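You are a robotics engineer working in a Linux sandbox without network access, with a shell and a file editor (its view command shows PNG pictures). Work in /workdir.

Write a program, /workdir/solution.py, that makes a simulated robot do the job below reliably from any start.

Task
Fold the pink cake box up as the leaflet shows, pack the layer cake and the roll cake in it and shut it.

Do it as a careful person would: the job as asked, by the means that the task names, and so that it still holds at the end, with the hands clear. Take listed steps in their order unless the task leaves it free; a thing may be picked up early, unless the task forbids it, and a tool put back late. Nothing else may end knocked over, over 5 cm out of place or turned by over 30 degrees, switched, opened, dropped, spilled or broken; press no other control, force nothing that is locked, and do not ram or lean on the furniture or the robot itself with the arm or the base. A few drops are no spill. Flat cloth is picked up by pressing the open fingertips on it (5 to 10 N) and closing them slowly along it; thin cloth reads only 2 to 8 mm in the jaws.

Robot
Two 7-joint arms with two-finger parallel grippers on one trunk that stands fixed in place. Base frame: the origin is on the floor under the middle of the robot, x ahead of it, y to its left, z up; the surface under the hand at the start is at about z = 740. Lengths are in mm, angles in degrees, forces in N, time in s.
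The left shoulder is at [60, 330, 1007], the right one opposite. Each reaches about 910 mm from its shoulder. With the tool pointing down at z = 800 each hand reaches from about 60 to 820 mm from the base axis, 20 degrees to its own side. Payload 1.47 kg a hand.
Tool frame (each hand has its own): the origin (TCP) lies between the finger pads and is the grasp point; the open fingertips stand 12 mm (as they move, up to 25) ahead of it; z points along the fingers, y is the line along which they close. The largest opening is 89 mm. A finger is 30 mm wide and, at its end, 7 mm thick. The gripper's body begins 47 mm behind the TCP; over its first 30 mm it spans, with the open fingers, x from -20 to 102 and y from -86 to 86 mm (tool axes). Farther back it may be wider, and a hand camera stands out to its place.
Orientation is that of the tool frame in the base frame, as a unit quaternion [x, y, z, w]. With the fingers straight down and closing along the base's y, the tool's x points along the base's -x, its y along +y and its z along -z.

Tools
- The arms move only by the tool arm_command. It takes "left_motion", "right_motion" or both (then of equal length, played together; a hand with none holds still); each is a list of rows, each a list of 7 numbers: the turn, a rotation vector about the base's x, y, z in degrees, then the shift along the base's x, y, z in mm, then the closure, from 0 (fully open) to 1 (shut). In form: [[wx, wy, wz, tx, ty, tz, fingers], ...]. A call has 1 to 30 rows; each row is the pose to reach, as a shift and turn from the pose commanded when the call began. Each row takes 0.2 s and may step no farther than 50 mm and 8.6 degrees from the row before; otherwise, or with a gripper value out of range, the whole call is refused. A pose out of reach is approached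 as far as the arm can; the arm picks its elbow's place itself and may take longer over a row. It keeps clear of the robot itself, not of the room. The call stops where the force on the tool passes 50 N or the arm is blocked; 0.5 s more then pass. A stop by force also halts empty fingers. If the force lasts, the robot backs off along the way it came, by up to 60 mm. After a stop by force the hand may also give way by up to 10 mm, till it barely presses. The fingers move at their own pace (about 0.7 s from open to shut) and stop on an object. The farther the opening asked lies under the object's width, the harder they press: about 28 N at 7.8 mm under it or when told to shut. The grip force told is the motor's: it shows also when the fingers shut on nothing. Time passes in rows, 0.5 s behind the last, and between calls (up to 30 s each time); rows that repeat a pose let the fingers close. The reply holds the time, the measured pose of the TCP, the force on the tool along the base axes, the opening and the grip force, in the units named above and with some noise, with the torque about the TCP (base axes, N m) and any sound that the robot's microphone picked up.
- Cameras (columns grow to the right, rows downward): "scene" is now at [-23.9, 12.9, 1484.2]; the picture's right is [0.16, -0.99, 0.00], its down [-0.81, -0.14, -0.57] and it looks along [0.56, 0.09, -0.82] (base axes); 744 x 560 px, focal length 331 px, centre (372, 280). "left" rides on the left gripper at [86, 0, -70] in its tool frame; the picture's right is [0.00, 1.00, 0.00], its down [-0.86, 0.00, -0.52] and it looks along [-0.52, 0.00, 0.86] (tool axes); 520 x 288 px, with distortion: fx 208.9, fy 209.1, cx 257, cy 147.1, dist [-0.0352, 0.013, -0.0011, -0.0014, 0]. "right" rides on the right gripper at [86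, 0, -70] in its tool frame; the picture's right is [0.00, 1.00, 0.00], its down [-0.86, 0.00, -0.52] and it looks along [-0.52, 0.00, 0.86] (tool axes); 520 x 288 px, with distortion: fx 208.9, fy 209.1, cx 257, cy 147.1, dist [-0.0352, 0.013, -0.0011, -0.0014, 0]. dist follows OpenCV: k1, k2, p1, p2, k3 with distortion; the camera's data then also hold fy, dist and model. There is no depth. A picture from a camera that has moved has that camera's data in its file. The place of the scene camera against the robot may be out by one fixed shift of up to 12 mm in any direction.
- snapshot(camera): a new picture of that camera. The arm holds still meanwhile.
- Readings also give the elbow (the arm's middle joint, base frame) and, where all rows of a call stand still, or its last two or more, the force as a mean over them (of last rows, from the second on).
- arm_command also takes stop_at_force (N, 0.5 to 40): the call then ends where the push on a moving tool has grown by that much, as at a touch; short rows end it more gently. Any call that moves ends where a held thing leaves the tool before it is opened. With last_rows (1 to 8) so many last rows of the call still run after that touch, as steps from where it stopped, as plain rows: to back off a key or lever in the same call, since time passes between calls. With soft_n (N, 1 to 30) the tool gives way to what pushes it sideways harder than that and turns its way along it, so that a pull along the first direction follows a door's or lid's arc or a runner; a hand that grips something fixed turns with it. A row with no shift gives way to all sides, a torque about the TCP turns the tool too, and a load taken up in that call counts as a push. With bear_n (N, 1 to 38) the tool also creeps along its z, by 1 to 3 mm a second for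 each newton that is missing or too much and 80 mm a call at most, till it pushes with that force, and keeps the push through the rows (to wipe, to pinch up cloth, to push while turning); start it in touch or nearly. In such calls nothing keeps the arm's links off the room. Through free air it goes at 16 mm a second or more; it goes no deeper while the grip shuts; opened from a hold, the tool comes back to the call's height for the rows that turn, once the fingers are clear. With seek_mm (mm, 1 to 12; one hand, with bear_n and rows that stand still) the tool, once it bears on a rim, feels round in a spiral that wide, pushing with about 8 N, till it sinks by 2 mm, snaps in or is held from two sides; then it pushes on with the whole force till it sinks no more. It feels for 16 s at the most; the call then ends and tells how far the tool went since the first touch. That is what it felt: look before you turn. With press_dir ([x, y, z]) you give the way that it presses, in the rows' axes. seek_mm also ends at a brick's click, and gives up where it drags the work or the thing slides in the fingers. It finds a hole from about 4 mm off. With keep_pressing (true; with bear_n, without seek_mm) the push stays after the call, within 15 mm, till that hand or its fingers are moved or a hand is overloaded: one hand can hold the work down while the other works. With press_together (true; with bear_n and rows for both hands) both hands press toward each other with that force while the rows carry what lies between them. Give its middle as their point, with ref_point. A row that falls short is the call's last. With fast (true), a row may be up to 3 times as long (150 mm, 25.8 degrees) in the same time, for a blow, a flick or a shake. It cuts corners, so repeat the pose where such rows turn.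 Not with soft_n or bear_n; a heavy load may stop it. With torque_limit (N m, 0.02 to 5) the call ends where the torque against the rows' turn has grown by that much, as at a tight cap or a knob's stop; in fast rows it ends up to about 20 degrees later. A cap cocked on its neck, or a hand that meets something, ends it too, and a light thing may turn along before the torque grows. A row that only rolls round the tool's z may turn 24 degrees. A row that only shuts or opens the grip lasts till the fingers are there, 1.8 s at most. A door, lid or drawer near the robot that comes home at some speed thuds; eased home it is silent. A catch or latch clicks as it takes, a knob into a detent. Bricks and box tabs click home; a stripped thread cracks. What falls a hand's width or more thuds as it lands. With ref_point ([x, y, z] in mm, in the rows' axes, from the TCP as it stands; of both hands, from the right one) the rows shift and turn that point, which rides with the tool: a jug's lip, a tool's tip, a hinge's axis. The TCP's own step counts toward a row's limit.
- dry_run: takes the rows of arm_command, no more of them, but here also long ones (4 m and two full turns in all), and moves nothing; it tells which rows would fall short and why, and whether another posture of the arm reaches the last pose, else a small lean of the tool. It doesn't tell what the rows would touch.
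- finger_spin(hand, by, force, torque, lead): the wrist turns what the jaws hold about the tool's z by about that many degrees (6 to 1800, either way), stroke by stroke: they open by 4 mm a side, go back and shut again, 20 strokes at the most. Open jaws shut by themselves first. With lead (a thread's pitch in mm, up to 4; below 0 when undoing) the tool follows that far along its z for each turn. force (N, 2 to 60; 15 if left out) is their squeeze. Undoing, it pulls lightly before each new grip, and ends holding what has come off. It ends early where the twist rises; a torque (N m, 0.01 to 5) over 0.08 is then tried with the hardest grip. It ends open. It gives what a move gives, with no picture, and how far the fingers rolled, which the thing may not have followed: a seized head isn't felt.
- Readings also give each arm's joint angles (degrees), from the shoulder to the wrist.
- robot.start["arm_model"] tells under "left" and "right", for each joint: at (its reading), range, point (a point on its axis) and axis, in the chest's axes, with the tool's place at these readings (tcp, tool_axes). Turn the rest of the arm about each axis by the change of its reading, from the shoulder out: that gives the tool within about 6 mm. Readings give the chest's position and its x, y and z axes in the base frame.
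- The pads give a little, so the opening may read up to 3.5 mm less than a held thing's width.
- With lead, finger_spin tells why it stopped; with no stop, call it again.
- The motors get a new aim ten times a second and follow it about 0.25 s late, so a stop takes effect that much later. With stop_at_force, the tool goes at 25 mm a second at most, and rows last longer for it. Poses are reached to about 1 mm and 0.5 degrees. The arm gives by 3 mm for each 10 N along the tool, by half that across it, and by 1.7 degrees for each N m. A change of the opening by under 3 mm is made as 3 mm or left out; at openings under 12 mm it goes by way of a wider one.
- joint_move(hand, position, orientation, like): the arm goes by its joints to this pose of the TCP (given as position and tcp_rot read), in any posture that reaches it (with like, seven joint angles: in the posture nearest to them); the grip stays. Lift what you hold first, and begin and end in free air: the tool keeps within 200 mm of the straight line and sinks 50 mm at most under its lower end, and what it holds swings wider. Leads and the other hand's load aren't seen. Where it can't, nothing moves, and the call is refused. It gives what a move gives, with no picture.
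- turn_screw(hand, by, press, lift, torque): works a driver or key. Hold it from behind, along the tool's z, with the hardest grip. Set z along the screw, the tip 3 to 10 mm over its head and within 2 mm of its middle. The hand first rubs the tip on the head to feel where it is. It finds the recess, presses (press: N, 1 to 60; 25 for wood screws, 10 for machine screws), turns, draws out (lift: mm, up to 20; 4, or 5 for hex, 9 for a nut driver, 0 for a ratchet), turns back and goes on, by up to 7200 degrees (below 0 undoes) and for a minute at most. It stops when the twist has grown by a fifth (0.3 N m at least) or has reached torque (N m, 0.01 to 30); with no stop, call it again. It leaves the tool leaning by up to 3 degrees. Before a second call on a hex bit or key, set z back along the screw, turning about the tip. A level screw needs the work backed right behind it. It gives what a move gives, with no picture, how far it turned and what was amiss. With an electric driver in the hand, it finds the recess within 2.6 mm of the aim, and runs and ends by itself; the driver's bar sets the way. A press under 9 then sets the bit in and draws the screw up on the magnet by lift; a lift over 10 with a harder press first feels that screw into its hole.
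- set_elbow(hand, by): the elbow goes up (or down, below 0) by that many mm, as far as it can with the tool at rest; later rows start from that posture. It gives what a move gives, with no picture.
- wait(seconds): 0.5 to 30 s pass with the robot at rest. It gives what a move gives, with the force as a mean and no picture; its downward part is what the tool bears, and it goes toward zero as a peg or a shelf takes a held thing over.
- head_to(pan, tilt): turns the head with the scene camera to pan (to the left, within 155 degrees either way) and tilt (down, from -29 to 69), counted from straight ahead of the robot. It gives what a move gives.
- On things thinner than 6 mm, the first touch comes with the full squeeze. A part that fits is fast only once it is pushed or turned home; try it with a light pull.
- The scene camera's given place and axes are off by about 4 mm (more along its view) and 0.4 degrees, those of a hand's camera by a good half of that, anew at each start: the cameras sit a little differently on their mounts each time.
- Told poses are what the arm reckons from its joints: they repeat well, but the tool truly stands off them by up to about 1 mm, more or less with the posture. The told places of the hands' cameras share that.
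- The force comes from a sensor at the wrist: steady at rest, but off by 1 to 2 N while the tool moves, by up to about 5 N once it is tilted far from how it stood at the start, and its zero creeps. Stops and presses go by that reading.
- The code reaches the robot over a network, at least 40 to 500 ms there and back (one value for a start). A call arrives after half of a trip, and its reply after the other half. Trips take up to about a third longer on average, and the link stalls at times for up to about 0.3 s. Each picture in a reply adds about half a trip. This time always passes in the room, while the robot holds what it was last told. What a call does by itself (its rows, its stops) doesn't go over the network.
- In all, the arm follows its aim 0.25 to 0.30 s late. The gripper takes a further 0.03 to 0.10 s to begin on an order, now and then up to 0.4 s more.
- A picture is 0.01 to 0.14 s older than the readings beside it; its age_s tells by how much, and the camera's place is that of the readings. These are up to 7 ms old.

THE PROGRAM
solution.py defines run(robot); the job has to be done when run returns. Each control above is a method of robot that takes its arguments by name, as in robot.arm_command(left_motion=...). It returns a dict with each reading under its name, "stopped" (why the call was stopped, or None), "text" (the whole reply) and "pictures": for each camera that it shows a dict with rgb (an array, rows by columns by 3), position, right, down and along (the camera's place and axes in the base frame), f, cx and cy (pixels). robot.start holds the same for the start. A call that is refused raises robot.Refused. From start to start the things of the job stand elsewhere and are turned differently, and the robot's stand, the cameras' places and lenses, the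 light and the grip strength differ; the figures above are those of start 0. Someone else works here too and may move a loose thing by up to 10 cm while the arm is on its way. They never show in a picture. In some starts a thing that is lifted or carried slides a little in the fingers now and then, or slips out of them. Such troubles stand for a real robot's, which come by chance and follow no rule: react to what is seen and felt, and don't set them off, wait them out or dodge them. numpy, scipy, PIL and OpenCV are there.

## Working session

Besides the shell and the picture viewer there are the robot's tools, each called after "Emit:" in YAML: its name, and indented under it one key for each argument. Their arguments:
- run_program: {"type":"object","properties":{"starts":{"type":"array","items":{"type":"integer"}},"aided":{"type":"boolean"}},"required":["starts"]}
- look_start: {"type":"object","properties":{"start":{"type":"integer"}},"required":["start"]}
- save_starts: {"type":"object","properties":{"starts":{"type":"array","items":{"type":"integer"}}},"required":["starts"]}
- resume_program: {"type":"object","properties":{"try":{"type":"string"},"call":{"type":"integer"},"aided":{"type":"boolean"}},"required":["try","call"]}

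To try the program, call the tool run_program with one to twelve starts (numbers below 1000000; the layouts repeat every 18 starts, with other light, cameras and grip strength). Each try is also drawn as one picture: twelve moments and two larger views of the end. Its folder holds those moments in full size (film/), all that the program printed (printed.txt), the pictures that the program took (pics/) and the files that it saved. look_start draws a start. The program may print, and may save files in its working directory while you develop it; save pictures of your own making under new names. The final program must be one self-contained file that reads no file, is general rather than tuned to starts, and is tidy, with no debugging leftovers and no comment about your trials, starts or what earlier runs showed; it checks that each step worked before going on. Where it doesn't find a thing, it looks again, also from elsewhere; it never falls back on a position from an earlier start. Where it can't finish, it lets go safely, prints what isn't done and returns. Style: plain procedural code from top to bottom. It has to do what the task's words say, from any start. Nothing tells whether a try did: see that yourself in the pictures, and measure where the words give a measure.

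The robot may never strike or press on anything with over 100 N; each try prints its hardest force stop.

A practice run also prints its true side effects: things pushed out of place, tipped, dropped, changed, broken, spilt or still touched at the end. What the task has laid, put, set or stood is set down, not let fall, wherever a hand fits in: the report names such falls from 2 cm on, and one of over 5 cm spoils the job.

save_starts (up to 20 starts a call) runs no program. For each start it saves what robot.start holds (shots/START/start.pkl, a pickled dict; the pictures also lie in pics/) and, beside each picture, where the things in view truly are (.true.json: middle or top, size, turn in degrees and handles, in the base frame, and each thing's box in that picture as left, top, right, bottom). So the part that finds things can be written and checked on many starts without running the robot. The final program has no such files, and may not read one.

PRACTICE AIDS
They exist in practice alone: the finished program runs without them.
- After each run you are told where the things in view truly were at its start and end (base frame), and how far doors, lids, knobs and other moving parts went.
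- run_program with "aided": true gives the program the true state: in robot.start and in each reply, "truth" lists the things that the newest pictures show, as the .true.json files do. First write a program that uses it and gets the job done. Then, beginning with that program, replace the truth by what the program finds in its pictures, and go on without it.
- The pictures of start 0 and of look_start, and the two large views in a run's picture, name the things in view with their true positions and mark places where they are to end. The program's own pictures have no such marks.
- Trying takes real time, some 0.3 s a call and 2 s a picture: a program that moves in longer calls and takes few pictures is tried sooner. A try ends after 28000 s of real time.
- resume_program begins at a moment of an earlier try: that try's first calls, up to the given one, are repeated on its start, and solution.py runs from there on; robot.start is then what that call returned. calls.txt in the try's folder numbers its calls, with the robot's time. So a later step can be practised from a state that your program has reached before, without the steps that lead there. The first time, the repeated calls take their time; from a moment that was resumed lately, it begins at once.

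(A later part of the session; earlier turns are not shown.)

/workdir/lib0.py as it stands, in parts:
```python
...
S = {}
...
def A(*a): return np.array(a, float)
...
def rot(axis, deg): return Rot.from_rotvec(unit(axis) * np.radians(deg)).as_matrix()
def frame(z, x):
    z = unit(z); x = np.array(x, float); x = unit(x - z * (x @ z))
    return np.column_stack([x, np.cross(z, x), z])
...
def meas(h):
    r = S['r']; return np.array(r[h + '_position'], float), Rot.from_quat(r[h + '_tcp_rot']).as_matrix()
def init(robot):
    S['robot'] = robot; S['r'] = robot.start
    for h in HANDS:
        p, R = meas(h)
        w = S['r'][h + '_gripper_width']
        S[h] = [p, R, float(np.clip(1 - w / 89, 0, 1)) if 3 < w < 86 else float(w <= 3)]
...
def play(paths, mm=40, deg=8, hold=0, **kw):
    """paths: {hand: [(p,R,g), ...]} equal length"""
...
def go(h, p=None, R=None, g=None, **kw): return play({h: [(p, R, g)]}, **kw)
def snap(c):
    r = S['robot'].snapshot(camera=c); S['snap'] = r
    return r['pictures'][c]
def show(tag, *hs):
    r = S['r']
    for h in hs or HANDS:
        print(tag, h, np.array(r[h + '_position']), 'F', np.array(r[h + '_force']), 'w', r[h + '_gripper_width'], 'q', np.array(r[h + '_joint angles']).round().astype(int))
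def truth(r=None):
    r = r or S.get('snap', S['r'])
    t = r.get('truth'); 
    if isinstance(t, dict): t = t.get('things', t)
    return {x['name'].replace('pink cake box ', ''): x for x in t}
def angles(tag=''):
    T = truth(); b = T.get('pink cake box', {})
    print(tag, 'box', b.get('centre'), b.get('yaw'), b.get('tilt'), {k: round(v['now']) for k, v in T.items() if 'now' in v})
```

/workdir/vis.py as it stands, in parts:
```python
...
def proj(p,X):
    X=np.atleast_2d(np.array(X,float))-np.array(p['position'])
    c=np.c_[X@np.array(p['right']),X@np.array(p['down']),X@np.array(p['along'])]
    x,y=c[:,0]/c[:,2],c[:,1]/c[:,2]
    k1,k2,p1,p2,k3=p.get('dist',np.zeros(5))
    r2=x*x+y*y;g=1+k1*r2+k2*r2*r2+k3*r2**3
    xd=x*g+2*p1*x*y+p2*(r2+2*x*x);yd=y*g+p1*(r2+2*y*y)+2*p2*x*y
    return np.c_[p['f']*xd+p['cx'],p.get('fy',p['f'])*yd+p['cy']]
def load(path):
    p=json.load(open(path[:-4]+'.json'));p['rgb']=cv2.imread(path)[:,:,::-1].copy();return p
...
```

View /workdir/tmp/a.png

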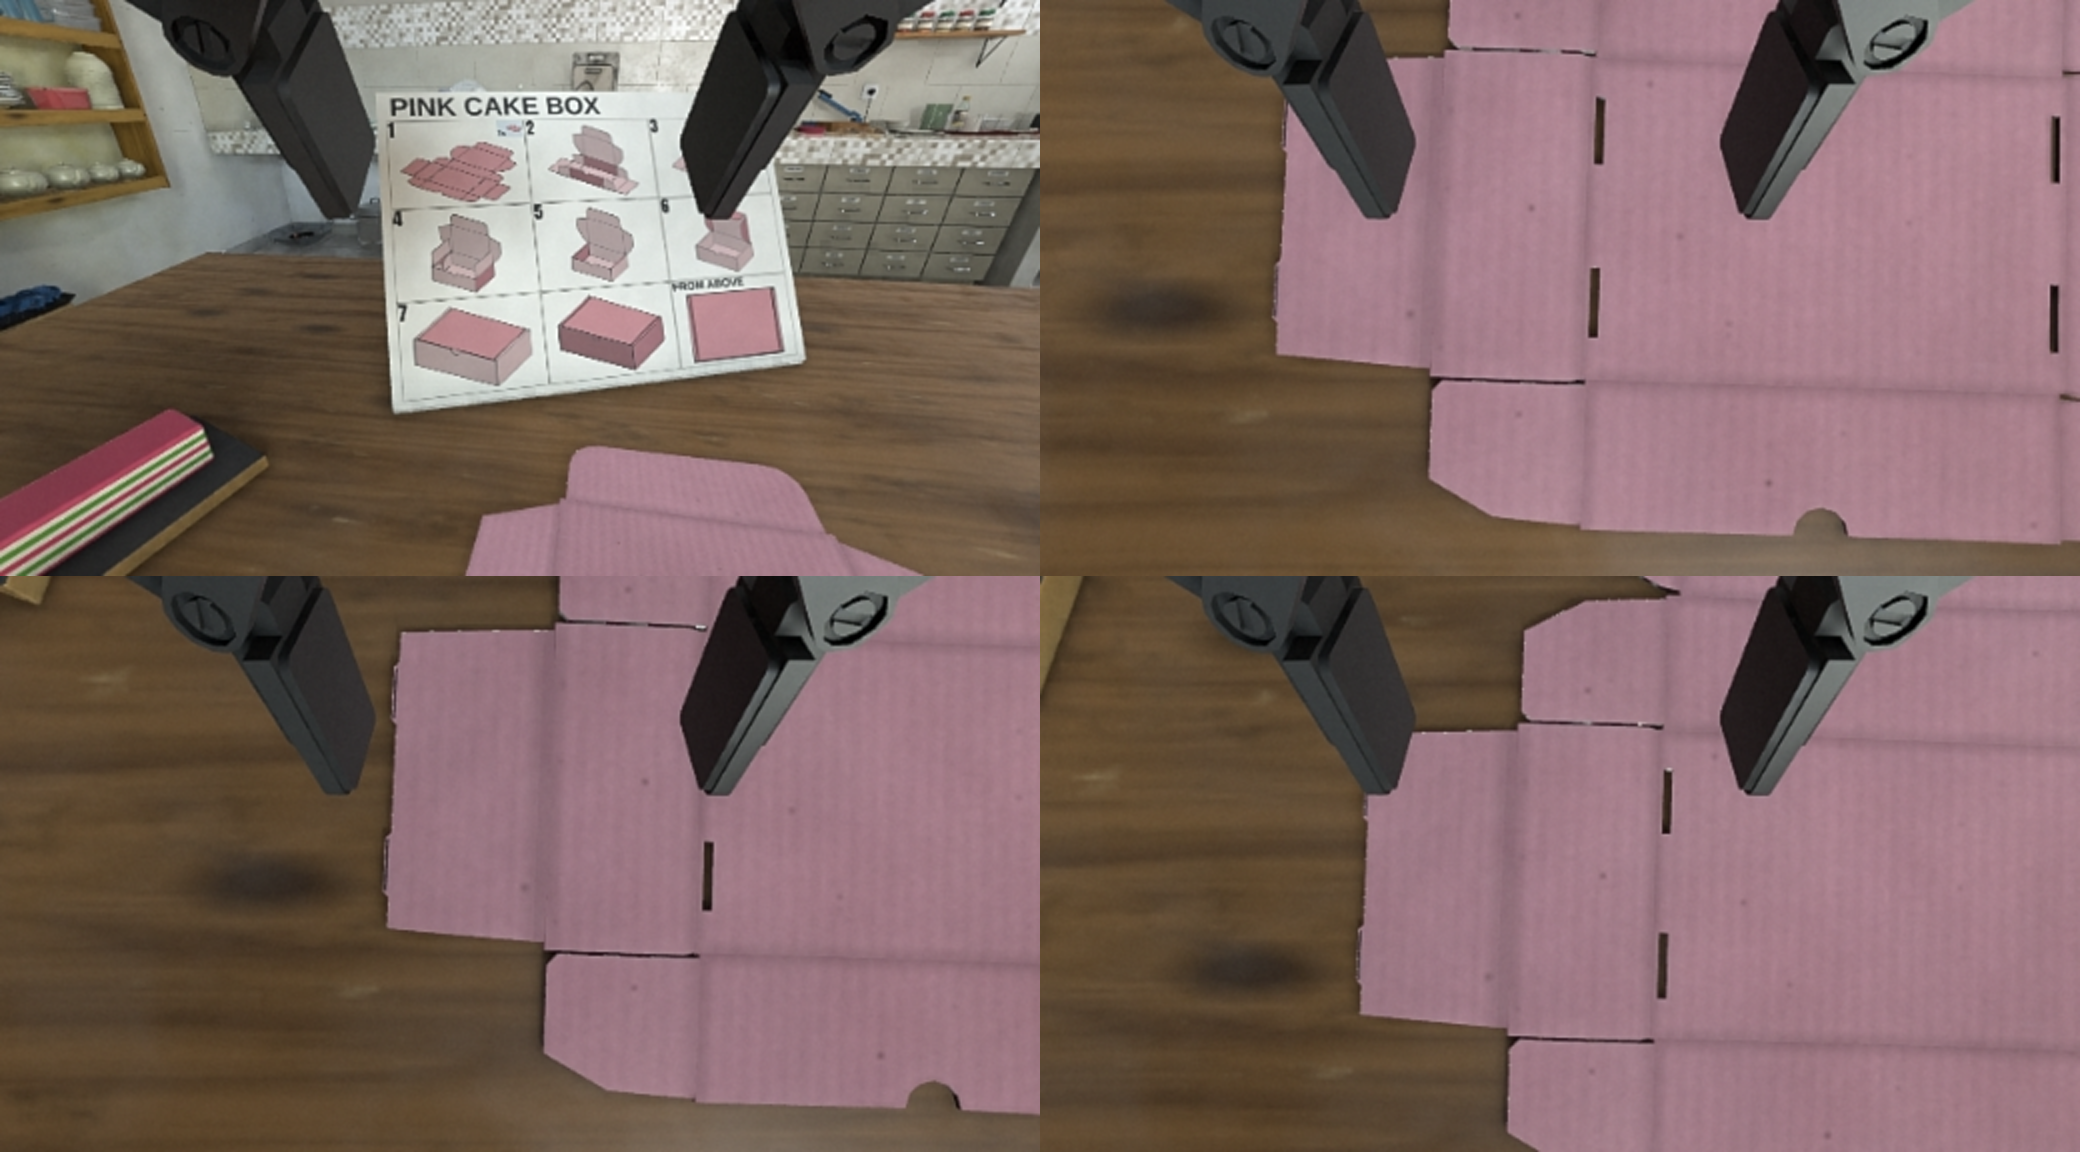

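```bash
cd /workdir; python3 -c "
import pkgutil; print([m.name for m in pkgutil.iter_modules() if 'site-packages' in str(m.module_finder)])"; which gcc cc g++ clang; cat > kin.py <<'EOF'
import numpy as np,pickle
from scipy.spatial.transform import Rotation as Rot
np.set_printoptions(precision=2,suppress=True,linewidth=200)
M=pickle.load(open('/workdir/shots/0/start.pkl','rb'))['arm_model']
CH=np.array([0,0,1007.])
def rod(a,t):
    K=np.array([[0,-a[2],a[1]],[a[2],0,-a[0]],[-a[1],a[0],0]]);return np.eye(3)+np.sin(t)*K+(1-np.cos(t))*K@K
def fk(h,q,full=False):
    m=M[h];R=np.eye(3);t=np.zeros(3);P=[];Ax=[]
    for i in range(7):
        a=np.array(m['axis'][i]);a=a/np.linalg.norm(a);p=np.array(m['point'][i])+CH
        P.append(R@p+t);Ax.append(R@a)
        Ri=rod(a,np.radians(q[i]-m['at'][i]))
        t=R@(p-Ri@p)+t;R=R@Ri
    tcp=R@(np.array(m['tcp'])+CH)+t;T=R@np.array(m['tool_axes']).T
    return (tcp,T,np.array(P),np.array(Ax)) if full else (tcp,T)
if __name__=='__main__':
    for h in M:
        print(h);
        for x in fk(h,np.zeros(7),True): print(x)
    for s in range(18):
        d=pickle.load(open(f'/workdir/shots/{s}/start.pkl','rb'))
        for h in M: print(s,h,d[h+'_joint angles'],fk(h,d[h+'_joint angles'])[0]-d[h+'_position'],d[h+'_tcp_rot'],d['arm_model'][h]['point'][0])
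    from vis import *
    p=pickle.load(open(f'shots/1/start.pkl','rb'))['pictures']['scene']
    print(onz(p,[(400,403),(250,418),(520,391),(176,485)],740))
EOF
python3 kin.py
```

```text
['OpenGL', 'PIL', 'absl', 'etils', 'fsspec', 'glfw', 'importlib_resources', 'mujoco', 'numpy', 'scipy', 'typing_extensions', 'zipp']
left
[ -41.05  329.91 1889.38]
[[-1. -0. -0.]
 [ 0. -1. -0.]
 [-0. -0.  1.]]
[[  60.    330.   1007.  ]
 [  60.    330.   1007.  ]
 [  59.99  329.98 1300.06]
 [ 112.54  329.99 1300.06]
 [  35.08  329.96 1642.57]
 [  35.08  329.96 1642.57]
 [ -40.98  329.96 1739.58]]
[[ 0.  0. -1.]
 [ 0.  1.  0.]
 [-0.  0. -1.]
 [ 0.  1.  0.]
 [-0.  0. -1.]
 [ 0.  1.  0.]
 [ 0.  0. -1.]]
right
[ -41.   -330.06 1889.22]
[[-1. -0. -0.]
 [ 0. -1.  0.]
 [-0.  0.  1.]]
[[  60.   -330.   1007.  ]
 [  60.   -330.   1007.  ]
 [  60.04 -329.95 1299.97]
 [ 112.5  -330.   1299.98]
 [  35.01 -329.97 1642.49]
 [  35.01 -329.97 1642.49]
 [ -41.   -330.04 1739.42]]
[[ 0.  0.  1.]
 [ 0.  1.  0.]
 [-0. -0.  1.]
 [ 0.  1. -0.]
 [-0.  0.  1.]
 [-0.  1. -0.]
 [-0.  0.  1.]]
0 left [73.9, -32.5, -55.0, 124.2, -27.0, 77.3, -150.0] [-0.01  0.53 -0.3 ] [0.0, 1.0, 0.001, 0.001] [60.0, 330.0, 0.0]
0 right [-21.7, 7.4, -13.2, 96.7, 1.8, 76.0, 144.8] [0.33 0.27 0.57] [0.0, 1.0, 0.0, 0.0] [60.0, -330.0, 0.0]
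1 left [-52.6, -15.3, 8.4, 122.1, 2.4, 73.1, 134.8] [ 0.52 -0.57  0.34] [-0.001, 1.0, -0.001, 0.0] [60.0, 330.0, 0.0]
1 right [-35.8, -15.2, -6.1, 122.0, -1.7, 73.1, 138.8] [ 0.02 -0.33  0.22] [0.0, 1.0, 0.0, 0.0] [60.0, -330.0, 0.0]
2 left [75.5, -19.4, -66.8, 120.8, -19.2, 68.3, -162.6] [-0.47  0.25 -0.44] [-0.001, 1.0, 0.0, 0.0] [60.0, 330.0, 0.0]
2 right [11.0, 10.9, -50.6, 95.3, 8.6, 77.9, 139.1] [-0.1   0.48 -0.28] [0.0, 1.0, 0.0, 0.0] [60.0, -330.0, 0.0]
3 left [-32.1, -16.0, -16.9, 119.4, -4.7, 76.0, 132.9] [0.05 0.8  0.41] [-0.001, 1.0, -0.001, 0.0] [60.0, 330.0, 0.0]
3 right [26.1, -1.4, 5.8, 116.0, 0.2, 65.3, -148.2] [-0.08  0.36  0.6 ] [0.0, 1.0, 0.0, 0.0] [60.0, -330.0, 0.0]
4 left [40.1, -10.8, -12.9, 120.1, -2.6, 70.5, -151.8] [ 0.23 -0.36 -0.09] [0.001, 1.0, 0.0, 0.0] [60.0, 330.0, 0.0]
4 right [-52.4, -15.5, 8.3, 118.8, 2.3, 76.5, 135.1] [ 0.12 -0.1   0.33] [0.0, 1.0, 0.0, 0.0] [60.0, -330.0, 0.0]
5 left [38.2, -18.6, -14.5, 116.4, -4.5, 81.7, -154.8] [ 0.1   0.47 -0.17] [0.0, 1.0, -0.001, 0.0] [60.0, 330.0, 0.0]
5 right [61.5, -22.4, -22.6, 119.3, -8.5, 81.6, -138.3] [-0.04  0.09  0.08] [0.0, 1.0, 0.0, 0.0] [60.0, -330.0, 0.0]
6 left [73.5, -21.9, -62.8, 113.5, -19.8, 77.5, -163.0] [ 0.32 -0.08  0.1 ] [-0.001, 1.0, -0.001, 0.001] [60.0, 330.0, 0.0]
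6 right [83.3, -19.1, -50.7, 119.1, -15.2, 73.8, -141.4] [0.18 0.05 0.06] [0.001, 1.0, 0.0, -0.001] [60.0, -330.0, 0.0]
7 left [-52.3, -15.5, 8.3, 119.5, 2.3, 75.7, 135.2] [0.01 0.3  0.55] [-0.001, 1.0, 0.001, 0.0] [60.0, 330.0, 0.0]
7 right [-41.2, 31.0, -2.9, 73.0, 1.5, 76.0, 135.9] [ 0.1  -0.13  0.58] [0.0, 1.0, 0.0, 0.0] [60.0, -330.0, 0.0]
8 left [60.9, -21.9, -22.0, 118.8, -8.1, 81.7, -138.5] [-0.44 -0.4  -0.01] [0.0, 1.0, -0.001, 0.001] [60.0, 330.0, 0.0]
8 right [-39.4, -14.8, -3.1, 124.7, -0.9, 70.1, 137.8] [0.14 0.06 0.36] [0.0, 1.0, 0.0, 0.0] [60.0, -330.0, 0.0]
9 left [76.7, -32.8, -59.8, 129.3, -29.6, 71.3, -148.2] [-0.28  0.44 -0.29] [0.0, 1.0, 0.0, 0.0] [60.0, 330.0, 0.0]
9 right [48.6, -17.8, -11.3, 118.3, -3.4, 79.3, -141.4] [-0.17 -0.   -0.1 ] [0.001, 1.0, 0.0, 0.0] [60.0, -330.0, 0.0]
10 left [39.2, -13.0, -13.9, 124.9, -3.3, 67.7, -153.0] [ 0.26 -0.09  0.18] [-0.001, 1.0, -0.001, 0.0] [60.0, 330.0, 0.0]
10 right [-40.2, -14.5, -3.1, 126.3, -0.7, 68.2, 137.0] [-0.44  0.22 -0.54] [-0.001, 1.0, 0.0, 0.001] [60.0, -330.0, 0.0]
11 left [19.0, 1.3, 8.6, 112.8, -0.3, 65.8, -152.5] [ 0.29 -0.56  0.79] [0.002, 1.0, 0.001, 0.001] [60.0, 330.0, 0.0]
11 right [89.1, -36.4, -63.0, 121.7, -32.7, 78.8, -141.5] [-0.08  0.09  0.15] [0.0, 1.0, 0.0, 0.001] [60.0, -330.0, 0.0]
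12 left [70.0, -41.9, -52.8, 128.7, -32.6, 81.4, -148.9] [-0.05  0.3  -0.02] [-0.001, 1.0, 0.0, 0.0] [60.0, 330.0, 0.0]
12 right [62.6, -11.6, -33.3, 120.8, -6.8, 69.0, -147.8] [0.06 0.36 0.1 ] [0.0, 1.0, 0.0, 0.0] [60.0, -330.0, 0.0]
13 left [130.2, -40.4, -95.9, 97.7, -40.8, 80.3, -139.3] [-0.15 -0.15 -0.17] [0.0, 1.0, 0.0, 0.0] [60.0, 330.0, 0.0]
13 right [81.2, -28.4, -48.5, 121.9, -21.4, 78.6, -139.2] [ 0.22 -0.46 -0.13] [0.0, 1.0, 0.0, 0.001] [60.0, -330.0, 0.0]
14 left [-25.2, 7.5, -13.6, 96.8, 1.8, 76.0, 140.9] [-0.4  -0.17 -0.5 ] [0.0, 1.0, 0.0, 0.0] [60.0, 330.0, 0.0]
14 right [64.3, -27.6, -49.2, 120.0, -20.8, 79.5, -157.5] [-0.07 -0.14  0.23] [0.0, 1.0, 0.001, 0.0] [60.0, -330.0, 0.0]
15 left [39.1, -17.7, -15.1, 121.7, -4.7, 75.4, -154.1] [0.37 0.44 0.21] [0.0, 1.0, 0.0, 0.0] [60.0, 330.0, 0.0]
15 right [91.2, -34.7, -64.1, 121.2, -31.4, 77.5, -140.8] [0.47 0.24 0.41] [0.001, 1.0, 0.003, -0.001] [60.0, -330.0, 0.0]
16 left [76.5, -21.1, -66.0, 120.8, -20.5, 69.4, -160.4] [0.2  0.34 0.04] [0.0, 1.0, 0.0, 0.0] [60.0, 330.0, 0.0]
16 right [-55.4, -16.3, 20.6, 121.0, 5.9, 74.4, 142.7] [ 0.14 -0.84  0.31] [-0.002, 1.0, 0.0, -0.001] [60.0, -330.0, 0.0]
17 left [75.9, -31.7, -53.9, 126.0, -26.0, 75.6, -146.5] [0.13 0.13 0.16] [0.0, 1.0, 0.001, 0.0] [60.0, 330.0, 0.0]
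17 right [-10.7, 8.4, -29.8, 98.2, 4.3, 74.5, 138.6] [ 0.28 -0.47 -0.02] [0.0, 1.0, 0.0, 0.0] [60.0, -330.0, 0.0]
[[ 157.41  -78.18  740.  ]
 [ 154.28  215.49  740.  ]
 [ 160.02 -322.48  740.  ]
 [  50.6   335.51  740.  ]]which: no gcc in (/usr/local/sbin:/usr/local/bin:/usr/sbin:/usr/bin:/sbin:/bin)
which: no cc in (/usr/local/sbin:/usr/local/bin:/usr/sbin:/usr/bin:/sbin:/bin)
which: no g++ in (/usr/local/sbin:/usr/local/bin:/usr/sbin:/usr/bin:/sbin:/bin)
which: no clang in (/usr/local/sbin:/usr/local/bin:/usr/sbin:/usr/bin:/sbin:/bin)
```

```bash
cd /workdir; cat >> lib0.py <<'EOF'
JP = A([0,0,0],[0,0,0],[0,0,293],[52.5,0,293],[-25,0,635.5],[-25,0,635.5],[-101,0,732.5])
LO = A(-175,-116,-175,-3,-175,-95,-175); HI = A(175,118,175,181,175,178,175)
SIDE = {'left': 1, 'right': -1}
def fk(h, q):
    s = SIDE[h]; R = np.eye(3); t = A(60, 330 * s, 1007); P = []; Ax = []
    for i in range(7):
        a = A(0, 1, 0) if i % 2 else A(0, 0, -s)
        P.append(R @ JP[i] + t); Ax.append(R @ a)
        c, n = np.cos(np.radians(q[i])), np.sin(np.radians(q[i]))
        Ri = A([c,0,n],[0,1,0],[-n,0,c]) if i % 2 else A([c,s*n,0],[-s*n,c,0],[0,0,1])
        t = R @ (JP[i] - Ri @ JP[i]) + t; R = R @ Ri
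    return R @ A(-101, 0, 882.3) + t, R @ np.diag([-1., -1, 1]), np.array(P), np.array(Ax)
def ik(h, p, R, q0, pull=0.2, n=80):
    q = np.array(q0, float)
    for it in range(n):
        tp, T, P, Ax = fk(h, q)
        e = np.r_[(p - tp) / 300, Rot.from_matrix(R @ T.T).as_rotvec()]
        J = np.vstack([np.cross(Ax, tp - P).T / 300, Ax.T])
        Ji = J.T @ np.linalg.inv(J @ J.T + 1e-3 * np.eye(6))
        g = -np.radians(q) * A(0, 0, 1, 0, 0.3, 0, 0.1) * (pull if it < n - 10 else 0)
        d = Ji @ e + g - Ji @ (J @ g)
        q = np.clip(q + np.degrees(d * min(1, 0.4 / (np.abs(d).max() + 1e-9))), LO + 3, HI - 3)
    return q, np.linalg.norm(e) * 300
def posture(h, p, R):
    s = SIDE[h]; best = None
    q1 = -s * np.degrees(np.arctan2(p[1] - R[1, 2] * -0 - 330 * s, p[0] - 60))
    for q7 in (0, 110, -110):
        q, e = ik(h, np.array(p, float), R, [q1, 10, 0, 110, 0, 60, q7])
        c = e * 100 + np.abs(q * A(0, 0, 1, 0, 0.5, 0, 0.3)).sum()
        if best is None or c < best[0]: best = (c, q, e)
    return best[1:]
def jmove(h, p, R):
    q, e = posture(h, p, R)
    if e > 2: print('  ik error', e)
    r = S['r'] = S['robot'].joint_move(hand=h, position=[float(x) for x in p], orientation=Rot.from_matrix(R).as_quat().tolist(), like=q.tolist())
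    S[h][0], S[h][1] = meas(h)
    return r
def down(yaw, pitch=0, roll=0):
    """tool pointing down, its x toward yaw; pitch about own y, roll about own x"""
    return rot([0,0,1], yaw) @ frame([0,0,-1],[1,0,0]) @ rot([0,1,0], pitch) @ rot([1,0,0], roll)
def boxframe():
    b = truth()['pink cake box']; a = b['yaw'] + 90
    return A(b['centre'][0], b['centre'][1], 740), rot([0,0,1], a), a
EOF
cat > e2.py <<'EOF'
def run(robot):
    init(robot)
    snap('scene'); c,B,a=boxframe()
    W=lambda u,v,z: c+B@A(u,v,z)
    # look at the left gripper with the right camera
    jmove('left',[450,100,900],down(0)); show('l','left')
    jmove('right',[450,-100,950],down(-90,-45)); show('r','right')
    snap('right')
    go('left',g=1,hold=4); snap('right')
    go('left',R=down(90)); snap('right')
    go('left',g=0,hold=4); snap('right')
    go('left',g=1,hold=4); go('left',[450,200,900]); 
    go('right',W(0,-30,120),down(a-90),1)
    go('right',W(0,0,40),down(a-90),1)
    r=go('right',W(0,0,15),stop_at_force=3); show('touch','right'); print(r['text'])
    r=play({'right':[(None,None,1)]},hold=4,bear_n=8,keep_pressing=True); show('press','right')
    go('left',W(0,235,60),down(a))
    r=go('left',W(0,235,15),stop_at_force=2); show('touch','left')
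    r=robot.wait(seconds=0.5); S['r']=r; show('w')
    z=meas('left')[0][2]-740
    r=go('left',W(0,215,z+0.3),stop_at_force=2,mm=3); show('edge','left')
    snap('left');angles()
    p=meas('left')[0]; L=B.T@(p-c); print(L)
    rad=L[1]-7-158.6-0.3
    for t0,t1 in ((0,10),(10,30),(30,50)):
        r=play({'left':[(W(0,158.6+7+rad*np.cos(np.radians(t)),L[2]+rad*np.sin(np.radians(t))),None,1) for t in np.linspace(t0,t1,6)[1:]]}); show('arc')
        snap('left');angles()
    snap('right');snap('scene');angles()
EOF
cat lib0.py e2.py > solution.py; python3 -c "
from lib0 import *
import time;t=time.time()
print(posture('left',A(450,100,900),down(0)),posture('right',A(450,-100,950),down(-90,-45)),time.time()-t)
print(down(-90,-45))
print(fk('left',[73.9, -32.5, -55.0, 124.2, -27.0, 77.3, -150.0])[:2])
import mujoco;print(mujoco.__version__)"
```

```text
(array([ 30.6,   1.5,  -0.1, 126.9,   0. ,  51.6,  30.5]), np.float64(1.4643262769832408e-13)) (array([ 14.9,  -7.1,  -1.4, 136.7,  57.2,  54.6,  66.8]), np.float64(2.57489842890676e-13)) 0.0898740291595459
[[ 0.  -1.  -0. ]
 [-0.7 -0.   0.7]
 [-0.7  0.  -0.7]]
(array([ 451.3,  287.5, 1016. ]), array([[-1., -0.,  0.],
       [-0.,  1.,  0.],
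       [-0.,  0., -1.]]))
3.10.0
```

```bash
cd /workdir; sed -i "s/jmove('left',\[450,100,900\],down(0))/jmove('left',[450,20,860],down(0))/; s/jmove('right',\[450,-100,950\]/jmove('right',[450,-110,950]/" e2.py; cat lib0.py e2.py > solution.py
```

```text
(no output)
```

Emit:
run_program:
  starts: [1]
  aided: true

```text
start 1: the program ran to its end; ended at 40 s after 29 calls; force stops 0; side effects: cake box is still touched; picture: runs/003_start1/film.png
truly, at the start (base frame, mm): pink cake box middle [550.0, -13.0, 741.0], turned -92.0 degrees; layer cake middle [731.0, 365.0, 769.0], turned -19.0 degrees; pink cake box inside top [554.0, -13.0, 742.0], turned -92.0 degrees; roll cake middle [679.0, -310.0, 769.0], turned -159.0 degrees
truly, at the end (base frame, mm): pink cake box middle [551.0, -12.0, 741.0], turned -92.0 degrees; layer cake middle [731.0, 365.0, 769.0], turned -19.0 degrees; pink cake box inside top [555.0, -12.0, 742.0], turned -92.0 degrees; roll cake middle [679.0, -310.0, 769.0], turned -159.0 degrees; pink cake box left inner wall middle [558.0, 175.0, 741.0], turned to -0.0 degrees (shut 90.0, open 0.0); pink cake box left wall top middle [557.0, 144.0, 741.0], turned to -0.0 degrees (shut 90.0, open 0.0); pink cake box back wall middle [643.0, -16.0, 741.0], turned to 0.0 degrees (shut 90.0, open 0.0); pink cake box front wall middle [459.0, -9.0, 741.0], turned to 0.0 degrees (shut 90.0, open 0.0); pink cake box left outer wall middle [556.0, 113.0, 741.0], turned to 0.0 degrees (shut 90.0, open 0.0); pink cake box right outer wall middle [546.0, -137.0, 741.0], turned to 0.0 degrees (shut 90.0, open 0.0); pink cake box left front ear middle [465.0, 113.0, 741.0], turned to 0.0 degrees (shut 90.0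, open 0.0); pink cake box left back ear middle [647.0, 106.0, 741.0], turned to 0.0 degrees (shut 90.0, open 0.0); pink cake box right back ear middle [637.0, -137.0, 741.0], turned to 0.0 degrees (shut 90.0, open 0.0); pink cake box right front ear middle [455.0, -130.0, 741.0], turned to 0.0 degrees (shut 90.0, open 0.0); pink cake box right wall top middle [545.0, -168.0, 741.0], turned to -0.0 degrees (shut 90.0, open 0.0); pink cake box lid middle [735.0, -20.0, 741.0], turned to -0.0 degrees (shut 90.0, open 0.0)
truly, parts that move: pink cake box front wall turns from 90 (shut) to 0 (open) degrees: 0 at the start, 0 to 0 on the way, 0 at the end; pink cake box left front ear turns from 90 (shut) to 0 (open) degrees: -0 at the start, -0 to -0 on the way, 0 at the end; pink cake box left outer wall turns from 90 (shut) to 0 (open) degrees: 0 at the start, 0 to 0 on the way, 0 at the end; pink cake box right front ear turns from 90 (shut) to 0 (open) degrees: -0 at the start, -0 to -0 on the way, 0 at the end; pink cake box left wall top turns from 90 (shut) to 0 (open) degrees: 0 at the start, 0 to 0 on the way, -0 at the end; pink cake box right outer wall turns from 90 (shut) to 0 (open) degrees: 0 at the start, 0 to 0 on the way, 0 at the end; pink cake box left inner wall turns from 90 (shut) to 0 (open) degrees: 0 at the start, 0 to 0 on the way, -0 at the end; pink cake box back wall turns from 90 (shut) to 0 (open) degrees: -0 at the start, -0 to -0 on the way, 0 at the end
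ed by as much as was asked; the commanded pose now lies on the row's line, as far along as the tool got
touch left [557.9 221.6 764.2] F [0.  0.4 0.4] w 0.0 q [ 22  26 -10 119   8  35   4]
w left [558.  221.6 764.3] F [0.  0.4 0.2] w 0.0 q [ 22  26 -10 119   8  35   4]
w right [551.  -12.5 766.2] F [-1.4 -0.5  7.6] w 0.0 q [ 32  37   0 100  -1  42 125]
   stopped: stopped in row 7 (left hand): the force on the tool changed by as much as was asked; the commanded pose now lies on the row's line, as far along as the tool got
edge left [558.3 207.1 765.7] F [ 0.1 -0.7  2.1] w 0.0 q [ 23  26 -10 118   8  36   6]
 box [551.0, -12.0, 741.0] -92.0 0 {'left inner wall': 0, 'left wall top': 0, 'back wall': 0, 'front wall': 0, 'left outer wall': 0, 'right outer wall': 0, 'left front ear': 0, 'left back ear': 0, 'right back ear': 0, 'right front ear': 0, 'right wall top': 0, 'lid': 0}
[  0.6 220.3  25.7]
arc left [557.2 207.6 773.3] F [0.  0.  0.1] w 0.0 q [ 24  25 -10 119   8  37   6]
arc right [551.1 -12.5 766.2] F [-1.3 -0.4  7.6] w 0.0 q [ 32  37   0 100  -1  42 125]
 box [551.0, -12.0, 741.0] -92.0 0 {'left inner wall': 0, 'left wall top': 0, 'back wall': 0, 'front wall': 0, 'left outer wall': 0, 'right outer wall': 0, 'left front ear': 0, 'left back ear': 0, 'right back ear': 0, 'right front ear': 0, 'right wall top': 0, 'lid': 0}
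arc left [557.6 200.8 791.7] F [0.  0.2 0.1] w 0.0 q [ 24  23 -10 118   7  39   7]
arc right [551.1 -12.5 766.2] F [-1.  -0.3  7.3] w 0.0 q [ 32  37   0 100  -1  42 125]
 box [551.0, -12.0, 741.0] -92.0 0 {'left inner wall': 0, 'left wall top': 0, 'back wall': 0, 'front wall': 0, 'left outer wall': 0, 'right outer wall': 0, 'left front ear': 0, 'left back ear': 0, 'right back ear': 0, 'right front ear': 0, 'right wall top': 0, 'lid': 0}
arc left [556.3 188.2 806. ] F [0.1 0.2 0.1] w 0.0 q [ 25  22 -10 117   6  41   9]
arc right [551.1 -12.5 766.2] F [-0.9 -0.4  7.1] w 0.0 q [ 32  37   0 100  -1  42 125]
 box [551.0, -12.0, 741.0] -92.0 0 {'left inner wall': 0, 'left wall top': 0, 'back wall': 0, 'front wall': 0, 'left outer wall': 0, 'right outer wall': 0, 'left front ear': 0, 'left back ear': 0, 'right back ear': 0, 'right front ear': 0, 'right wall top': 0, 'lid': 0}
 box [551.0, -12.0, 741.0] -92.0 0 {'left inner wall': 0, 'left wall top': 0, 'back wall': 0, 'front wall': 0, 'left outer wall': 0, 'right outer wall': 0, 'left front ear': 0, 'left back ear': 0, 'right back ear': 0, 'right front ear': 0, 'right wall top': 0, 'lid': 0}
```

```bash
cd /workdir; ls runs/003_start1/pics | grep png; grep -v "^ box" runs/003_start1/printed.txt | cut -c1-200| head -40;  python3 -c "
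import cv2,numpy as np,glob
f=sorted(glob.glob('runs/003_start1/pics/*right.png'))[1:5]
a=[cv2.resize(cv2.rotate(cv2.imread(n),cv2.ROTATE_180),None,fx=2,fy=2,interpolation=cv2.INTER_CUBIC) for n in f]
cv2.imwrite('tmp/a.png',np.vstack([np.hstack(a[:2]),np.hstack(a[2:])]))"
```

```text
000_left.png
000_right.png
000_scene.png
001_scene.png
005_right.png
007_right.png
010_right.png
012_right.png
027_left.png
029_left.png
031_left.png
034_left.png
035_right.png
036_scene.png
l left [449.5  19.7 860.1] F [0.2 0.2 0.2] w 88.8 q [ 40  13  -1 119   0  48  39]
r right [ 449.7 -109.6  949.7] F [0.2 1.1 0.6] w 88.8 q [  9  -7   3 137  57  56  66]
   stopped: stopped in row 1 (right hand): the force on the tool changed by as much as was asked; the commanded pose now lies on the row's line, as far along as the tool got
touch right [550.1 -13.2 766.5] F [0.  0.1 0.5] w 0.0 q [ 32  37   1 100  -1  43 125]
time_s: 22.9
left_position: [450.2, 199.9, 899.9]
left_tcp_rot: [0.709, 0.705, 0.001, 0.001]
left_force: [0.1, 0.2, 0.2]
left_moment: [-0.02, 0.03, 0.0]
left_gripper_width: 0.0
left_gripper_force: 21.3
left_joint angles: [36.4, -6.4, -17.7, 135.4, -2.6, 50.7, 110.0]
left_elbow: [82.9, 333.1, 1304.0]
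right_position: [550.1, -13.2, 766.5]
right_tcp_rot: [-0.696, 0.718, -0.001, 0.002]
right_force: [0.0, 0.1, 0.5]
right_moment: [-0.04, 0.03, 0.01]
right_gripper_width: 0.0
right_gripper_force: 22.4
right_joint angles: [32.4, 36.6, 0.6, 100.5, -0.6, 42.7, 125.1]
right_elbow: [242.9, -213.0, 1210.8]
right joints allow a turn about the tool's z of: [80.0, -330.0]
chest position: [0.0, -0.2, 1006.8]
chest axes: [[1.0, 0.0, 0.0], [0.0, 1.0, 0.0], [0.0, 0.0, 1.0]]
head pan, tilt: [-5.0, 57.2]
stopped in row 1 (right hand): the force on the tool changed by as much as was asked; the commanded pose now lies on the row's line, as far along as the tool got
press right [551.  -12.5 766.2] F [-1.5 -0.7  7.6] w 0.0 q [ 32  37   0 100  -1  42 125]
   stopped: stopped in row 2 (left hand): the force on the tool changed by as much as was asked; the commanded pose now lies on the row's line, as far along as the tool got
touch left [557.9 221.6 764.2] F [0.  0.4 0.4] w 0.0 q [ 22  26 -10 119   8  35   4]
w left [558.  221.6 764.3] F [0.  0.4 0.2] w 0.0 q [ 22  26 -10 119   8  35   4]
w right [551.  -12.5 766.2] F [-1.4 -0.5  7.6] w 0.0 q [ 32  37   0 100  -1  42 125]
   stopped: stopped in row 7 (left hand): the force on the tool changed by as much as was asked; the commanded pose now lies on the row's line, as far along as the tool got
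edge left [558.3 207.1 765.7] F [ 0.1 -0.7  2.1] w 0.0 q [ 23  26 -10 118   8  36   6]
[  0.6 220.3  25.7]
arc left [557.2 207.6 773.3] F [0.  0.  0.1] w 0.0 q [ 24  25 -10 119   8  37   6]
arc right [551.1 -12.5 766.2] F [-1.3 -0.4  7.6] w 0.0 q [ 32  37   0 100  -1  42 125]
arc left [557.6 200.8 791.7] F [0.  0.2 0.1] w 0.0 q [ 24  23 -10 118   7  39   7]
arc right [551.1 -12.5 766.2] F [-1.  -0.3  7.3] w 0.0 q [ 32  37   0 100  -1  42 125]
arc left [556.3 188.2 806. ] F [0.1 0.2 0.1] w 0.0 q [ 25  22 -10 117   6  41   9]
arc right [551.1 -12.5 766.2] F [-0.9 -0.4  7.1] w 0.0 q [ 32  37   0 100  -1  42 125]
```

View /workdir/tmp/a.png

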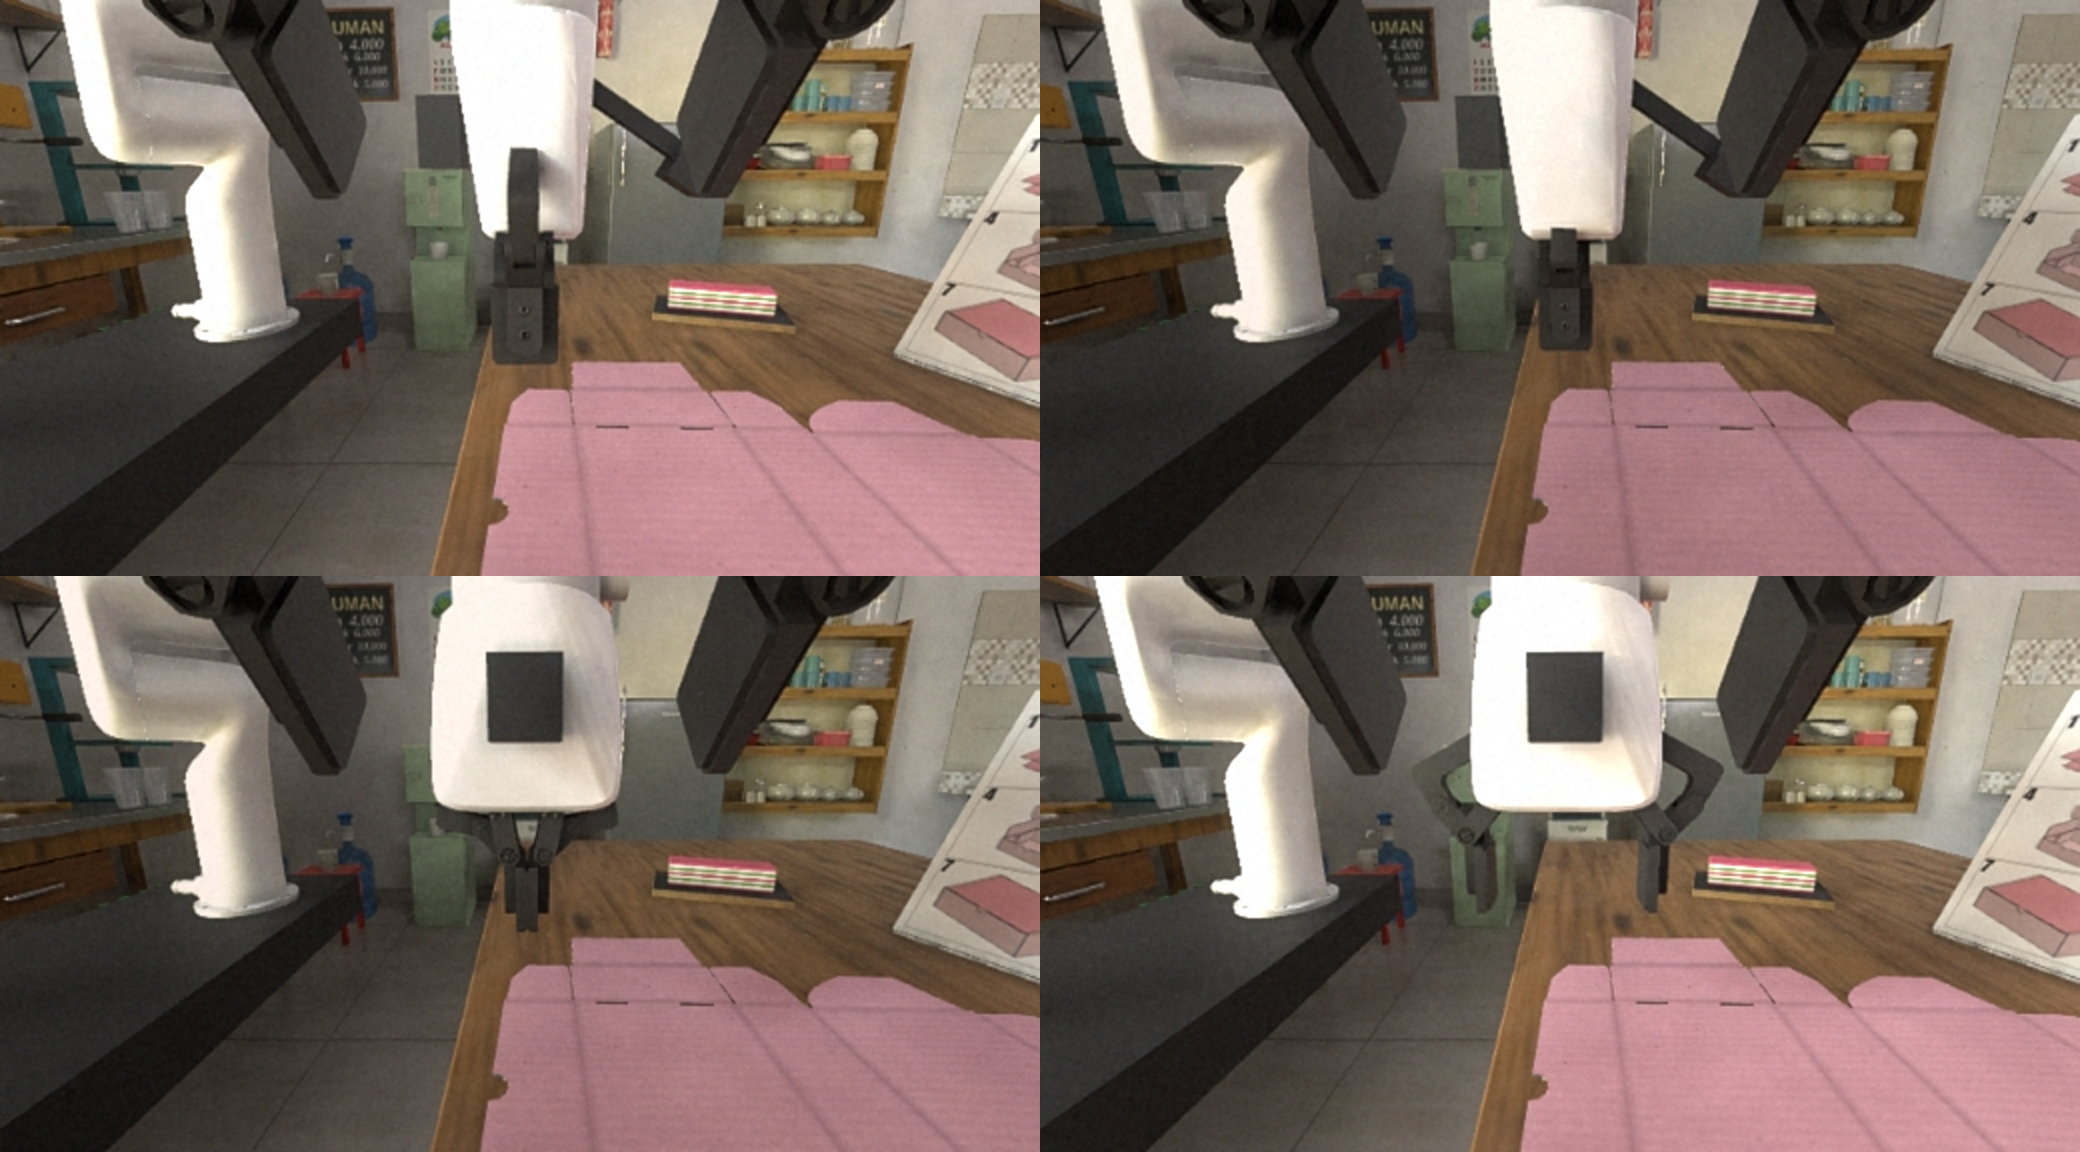

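```bash
cd /workdir; python3 -c "
from vis import *
out=[]
for n,xs in (('007',1),('010',1),('012',1)):
    p=load(f'runs/003_start1/pics/{n}_right.png')
    s=3
    X,Z=np.meshgrid(np.arange(350,570,1/s),np.arange(1040,820,-1/s))
    uv=proj(p,np.c_[X.ravel(),np.full(X.size,20 if n=='007' else 8),Z.ravel()]).reshape(*X.shape,2).astype(np.float32)
    t=cv2.remap(p['rgb'],uv[...,0],uv[...,1],cv2.INTER_CUBIC)
    t=(255*(t/255)**0.6).astype(np.uint8)
    for x in range(350,570,20): cv2.line(t,((x-350)*s,0),((x-350)*s,660),(0,255,0) if x==450 else (0,120,255),1)
    for z in range(820,1040,20): cv2.line(t,(0,(1040-z)*s),(660,(1040-z)*s),(0,255,0) if z==860 else (0,120,255),1)
    out.append(t)
cv2.imwrite('tmp/a.png',np.hstack(out)[:,:,::-1])"
cat > e3.py <<'EOF'
def run(robot):
    init(robot)
    snap('scene'); c,B,a=boxframe()
    W=lambda u,v,z: c+B@A(u,v,z)
    def st(tag,h='left'):
        r=S['r']; print(tag,B.T@(meas(h)[0]-c),'F',B.T@np.array(r[h+'_force']),'w',r[h+'_gripper_width'])
    def ang(): 
        snap('left'); T=truth(); print('     ',T['pink cake box']['centre'],{k:v['now'] for k,v in T.items() if abs(v.get('now',0))>0.4})
    jmove('left',W(0,235,100),down(a)); jmove('right',W(0,-30,120),down(a-90))
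    play({'left':[(W(0,235,40),None,1)],'right':[(W(0,0,35),None,1)]},hold=4)
    r=play({'right':[(None,None,1)]},hold=6,bear_n=12,keep_pressing=True); st('press','right')
    # V1
    go('left',W(0,228,15),stop_at_force=2); z=meas('left')[0][2]-740; st('table')
    go('left',W(0,226,z-1.5)); st('V1')
    for v in np.arange(224,219,-0.7):
        r=go('left',W(0,v,z-1.5)); st('V1')
        if r['left_force'][1]>4: break
    for dz in (0,1,3,6):
        go('left',W(0,v,z+dz)); st('up')
    ang()
    go('left',W(0,240,40))
    # V2 pad of an open finger
    R=down(a,0,0); R=rot(B[:,0],-6)@R
    go('left',W(0,180,40),R,0,hold=4)
    go('left',W(0,180,0),stop_at_force=2); z=meas('left')[0][2]-740; st('table')
    go('left',W(0,177,z-1)); st('V2')
    for v in np.arange(176,168,-0.7):
        r=go('left',W(0,v,z-1)); st('V2')
        if r['left_force'][1]>4: break
    for dz in (0,1,3,6):
        go('left',W(0,v,z+dz)); st('up')
    ang()
    go('left',W(0,200,50))
    # V3 narrow side of the shut fingers
    go('left',W(0,240,40),down(a+90),1,hold=4)
    go('left',W(0,240,0),stop_at_force=2); z=meas('left')[0][2]-740; st('table')
    go('left',W(0,234,z-1)); st('V3')
    for v in np.arange(233,225,-0.7):
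        r=go('left',W(0,v,z-1)); st('V3')
        if r['left_force'][1]>4: break
    for dz in (0,1,3,6):
        go('left',W(0,v,z+dz)); st('up')
    ang()
EOF
cat lib0.py e3.py > solution.py
```

```text
(no output)
```

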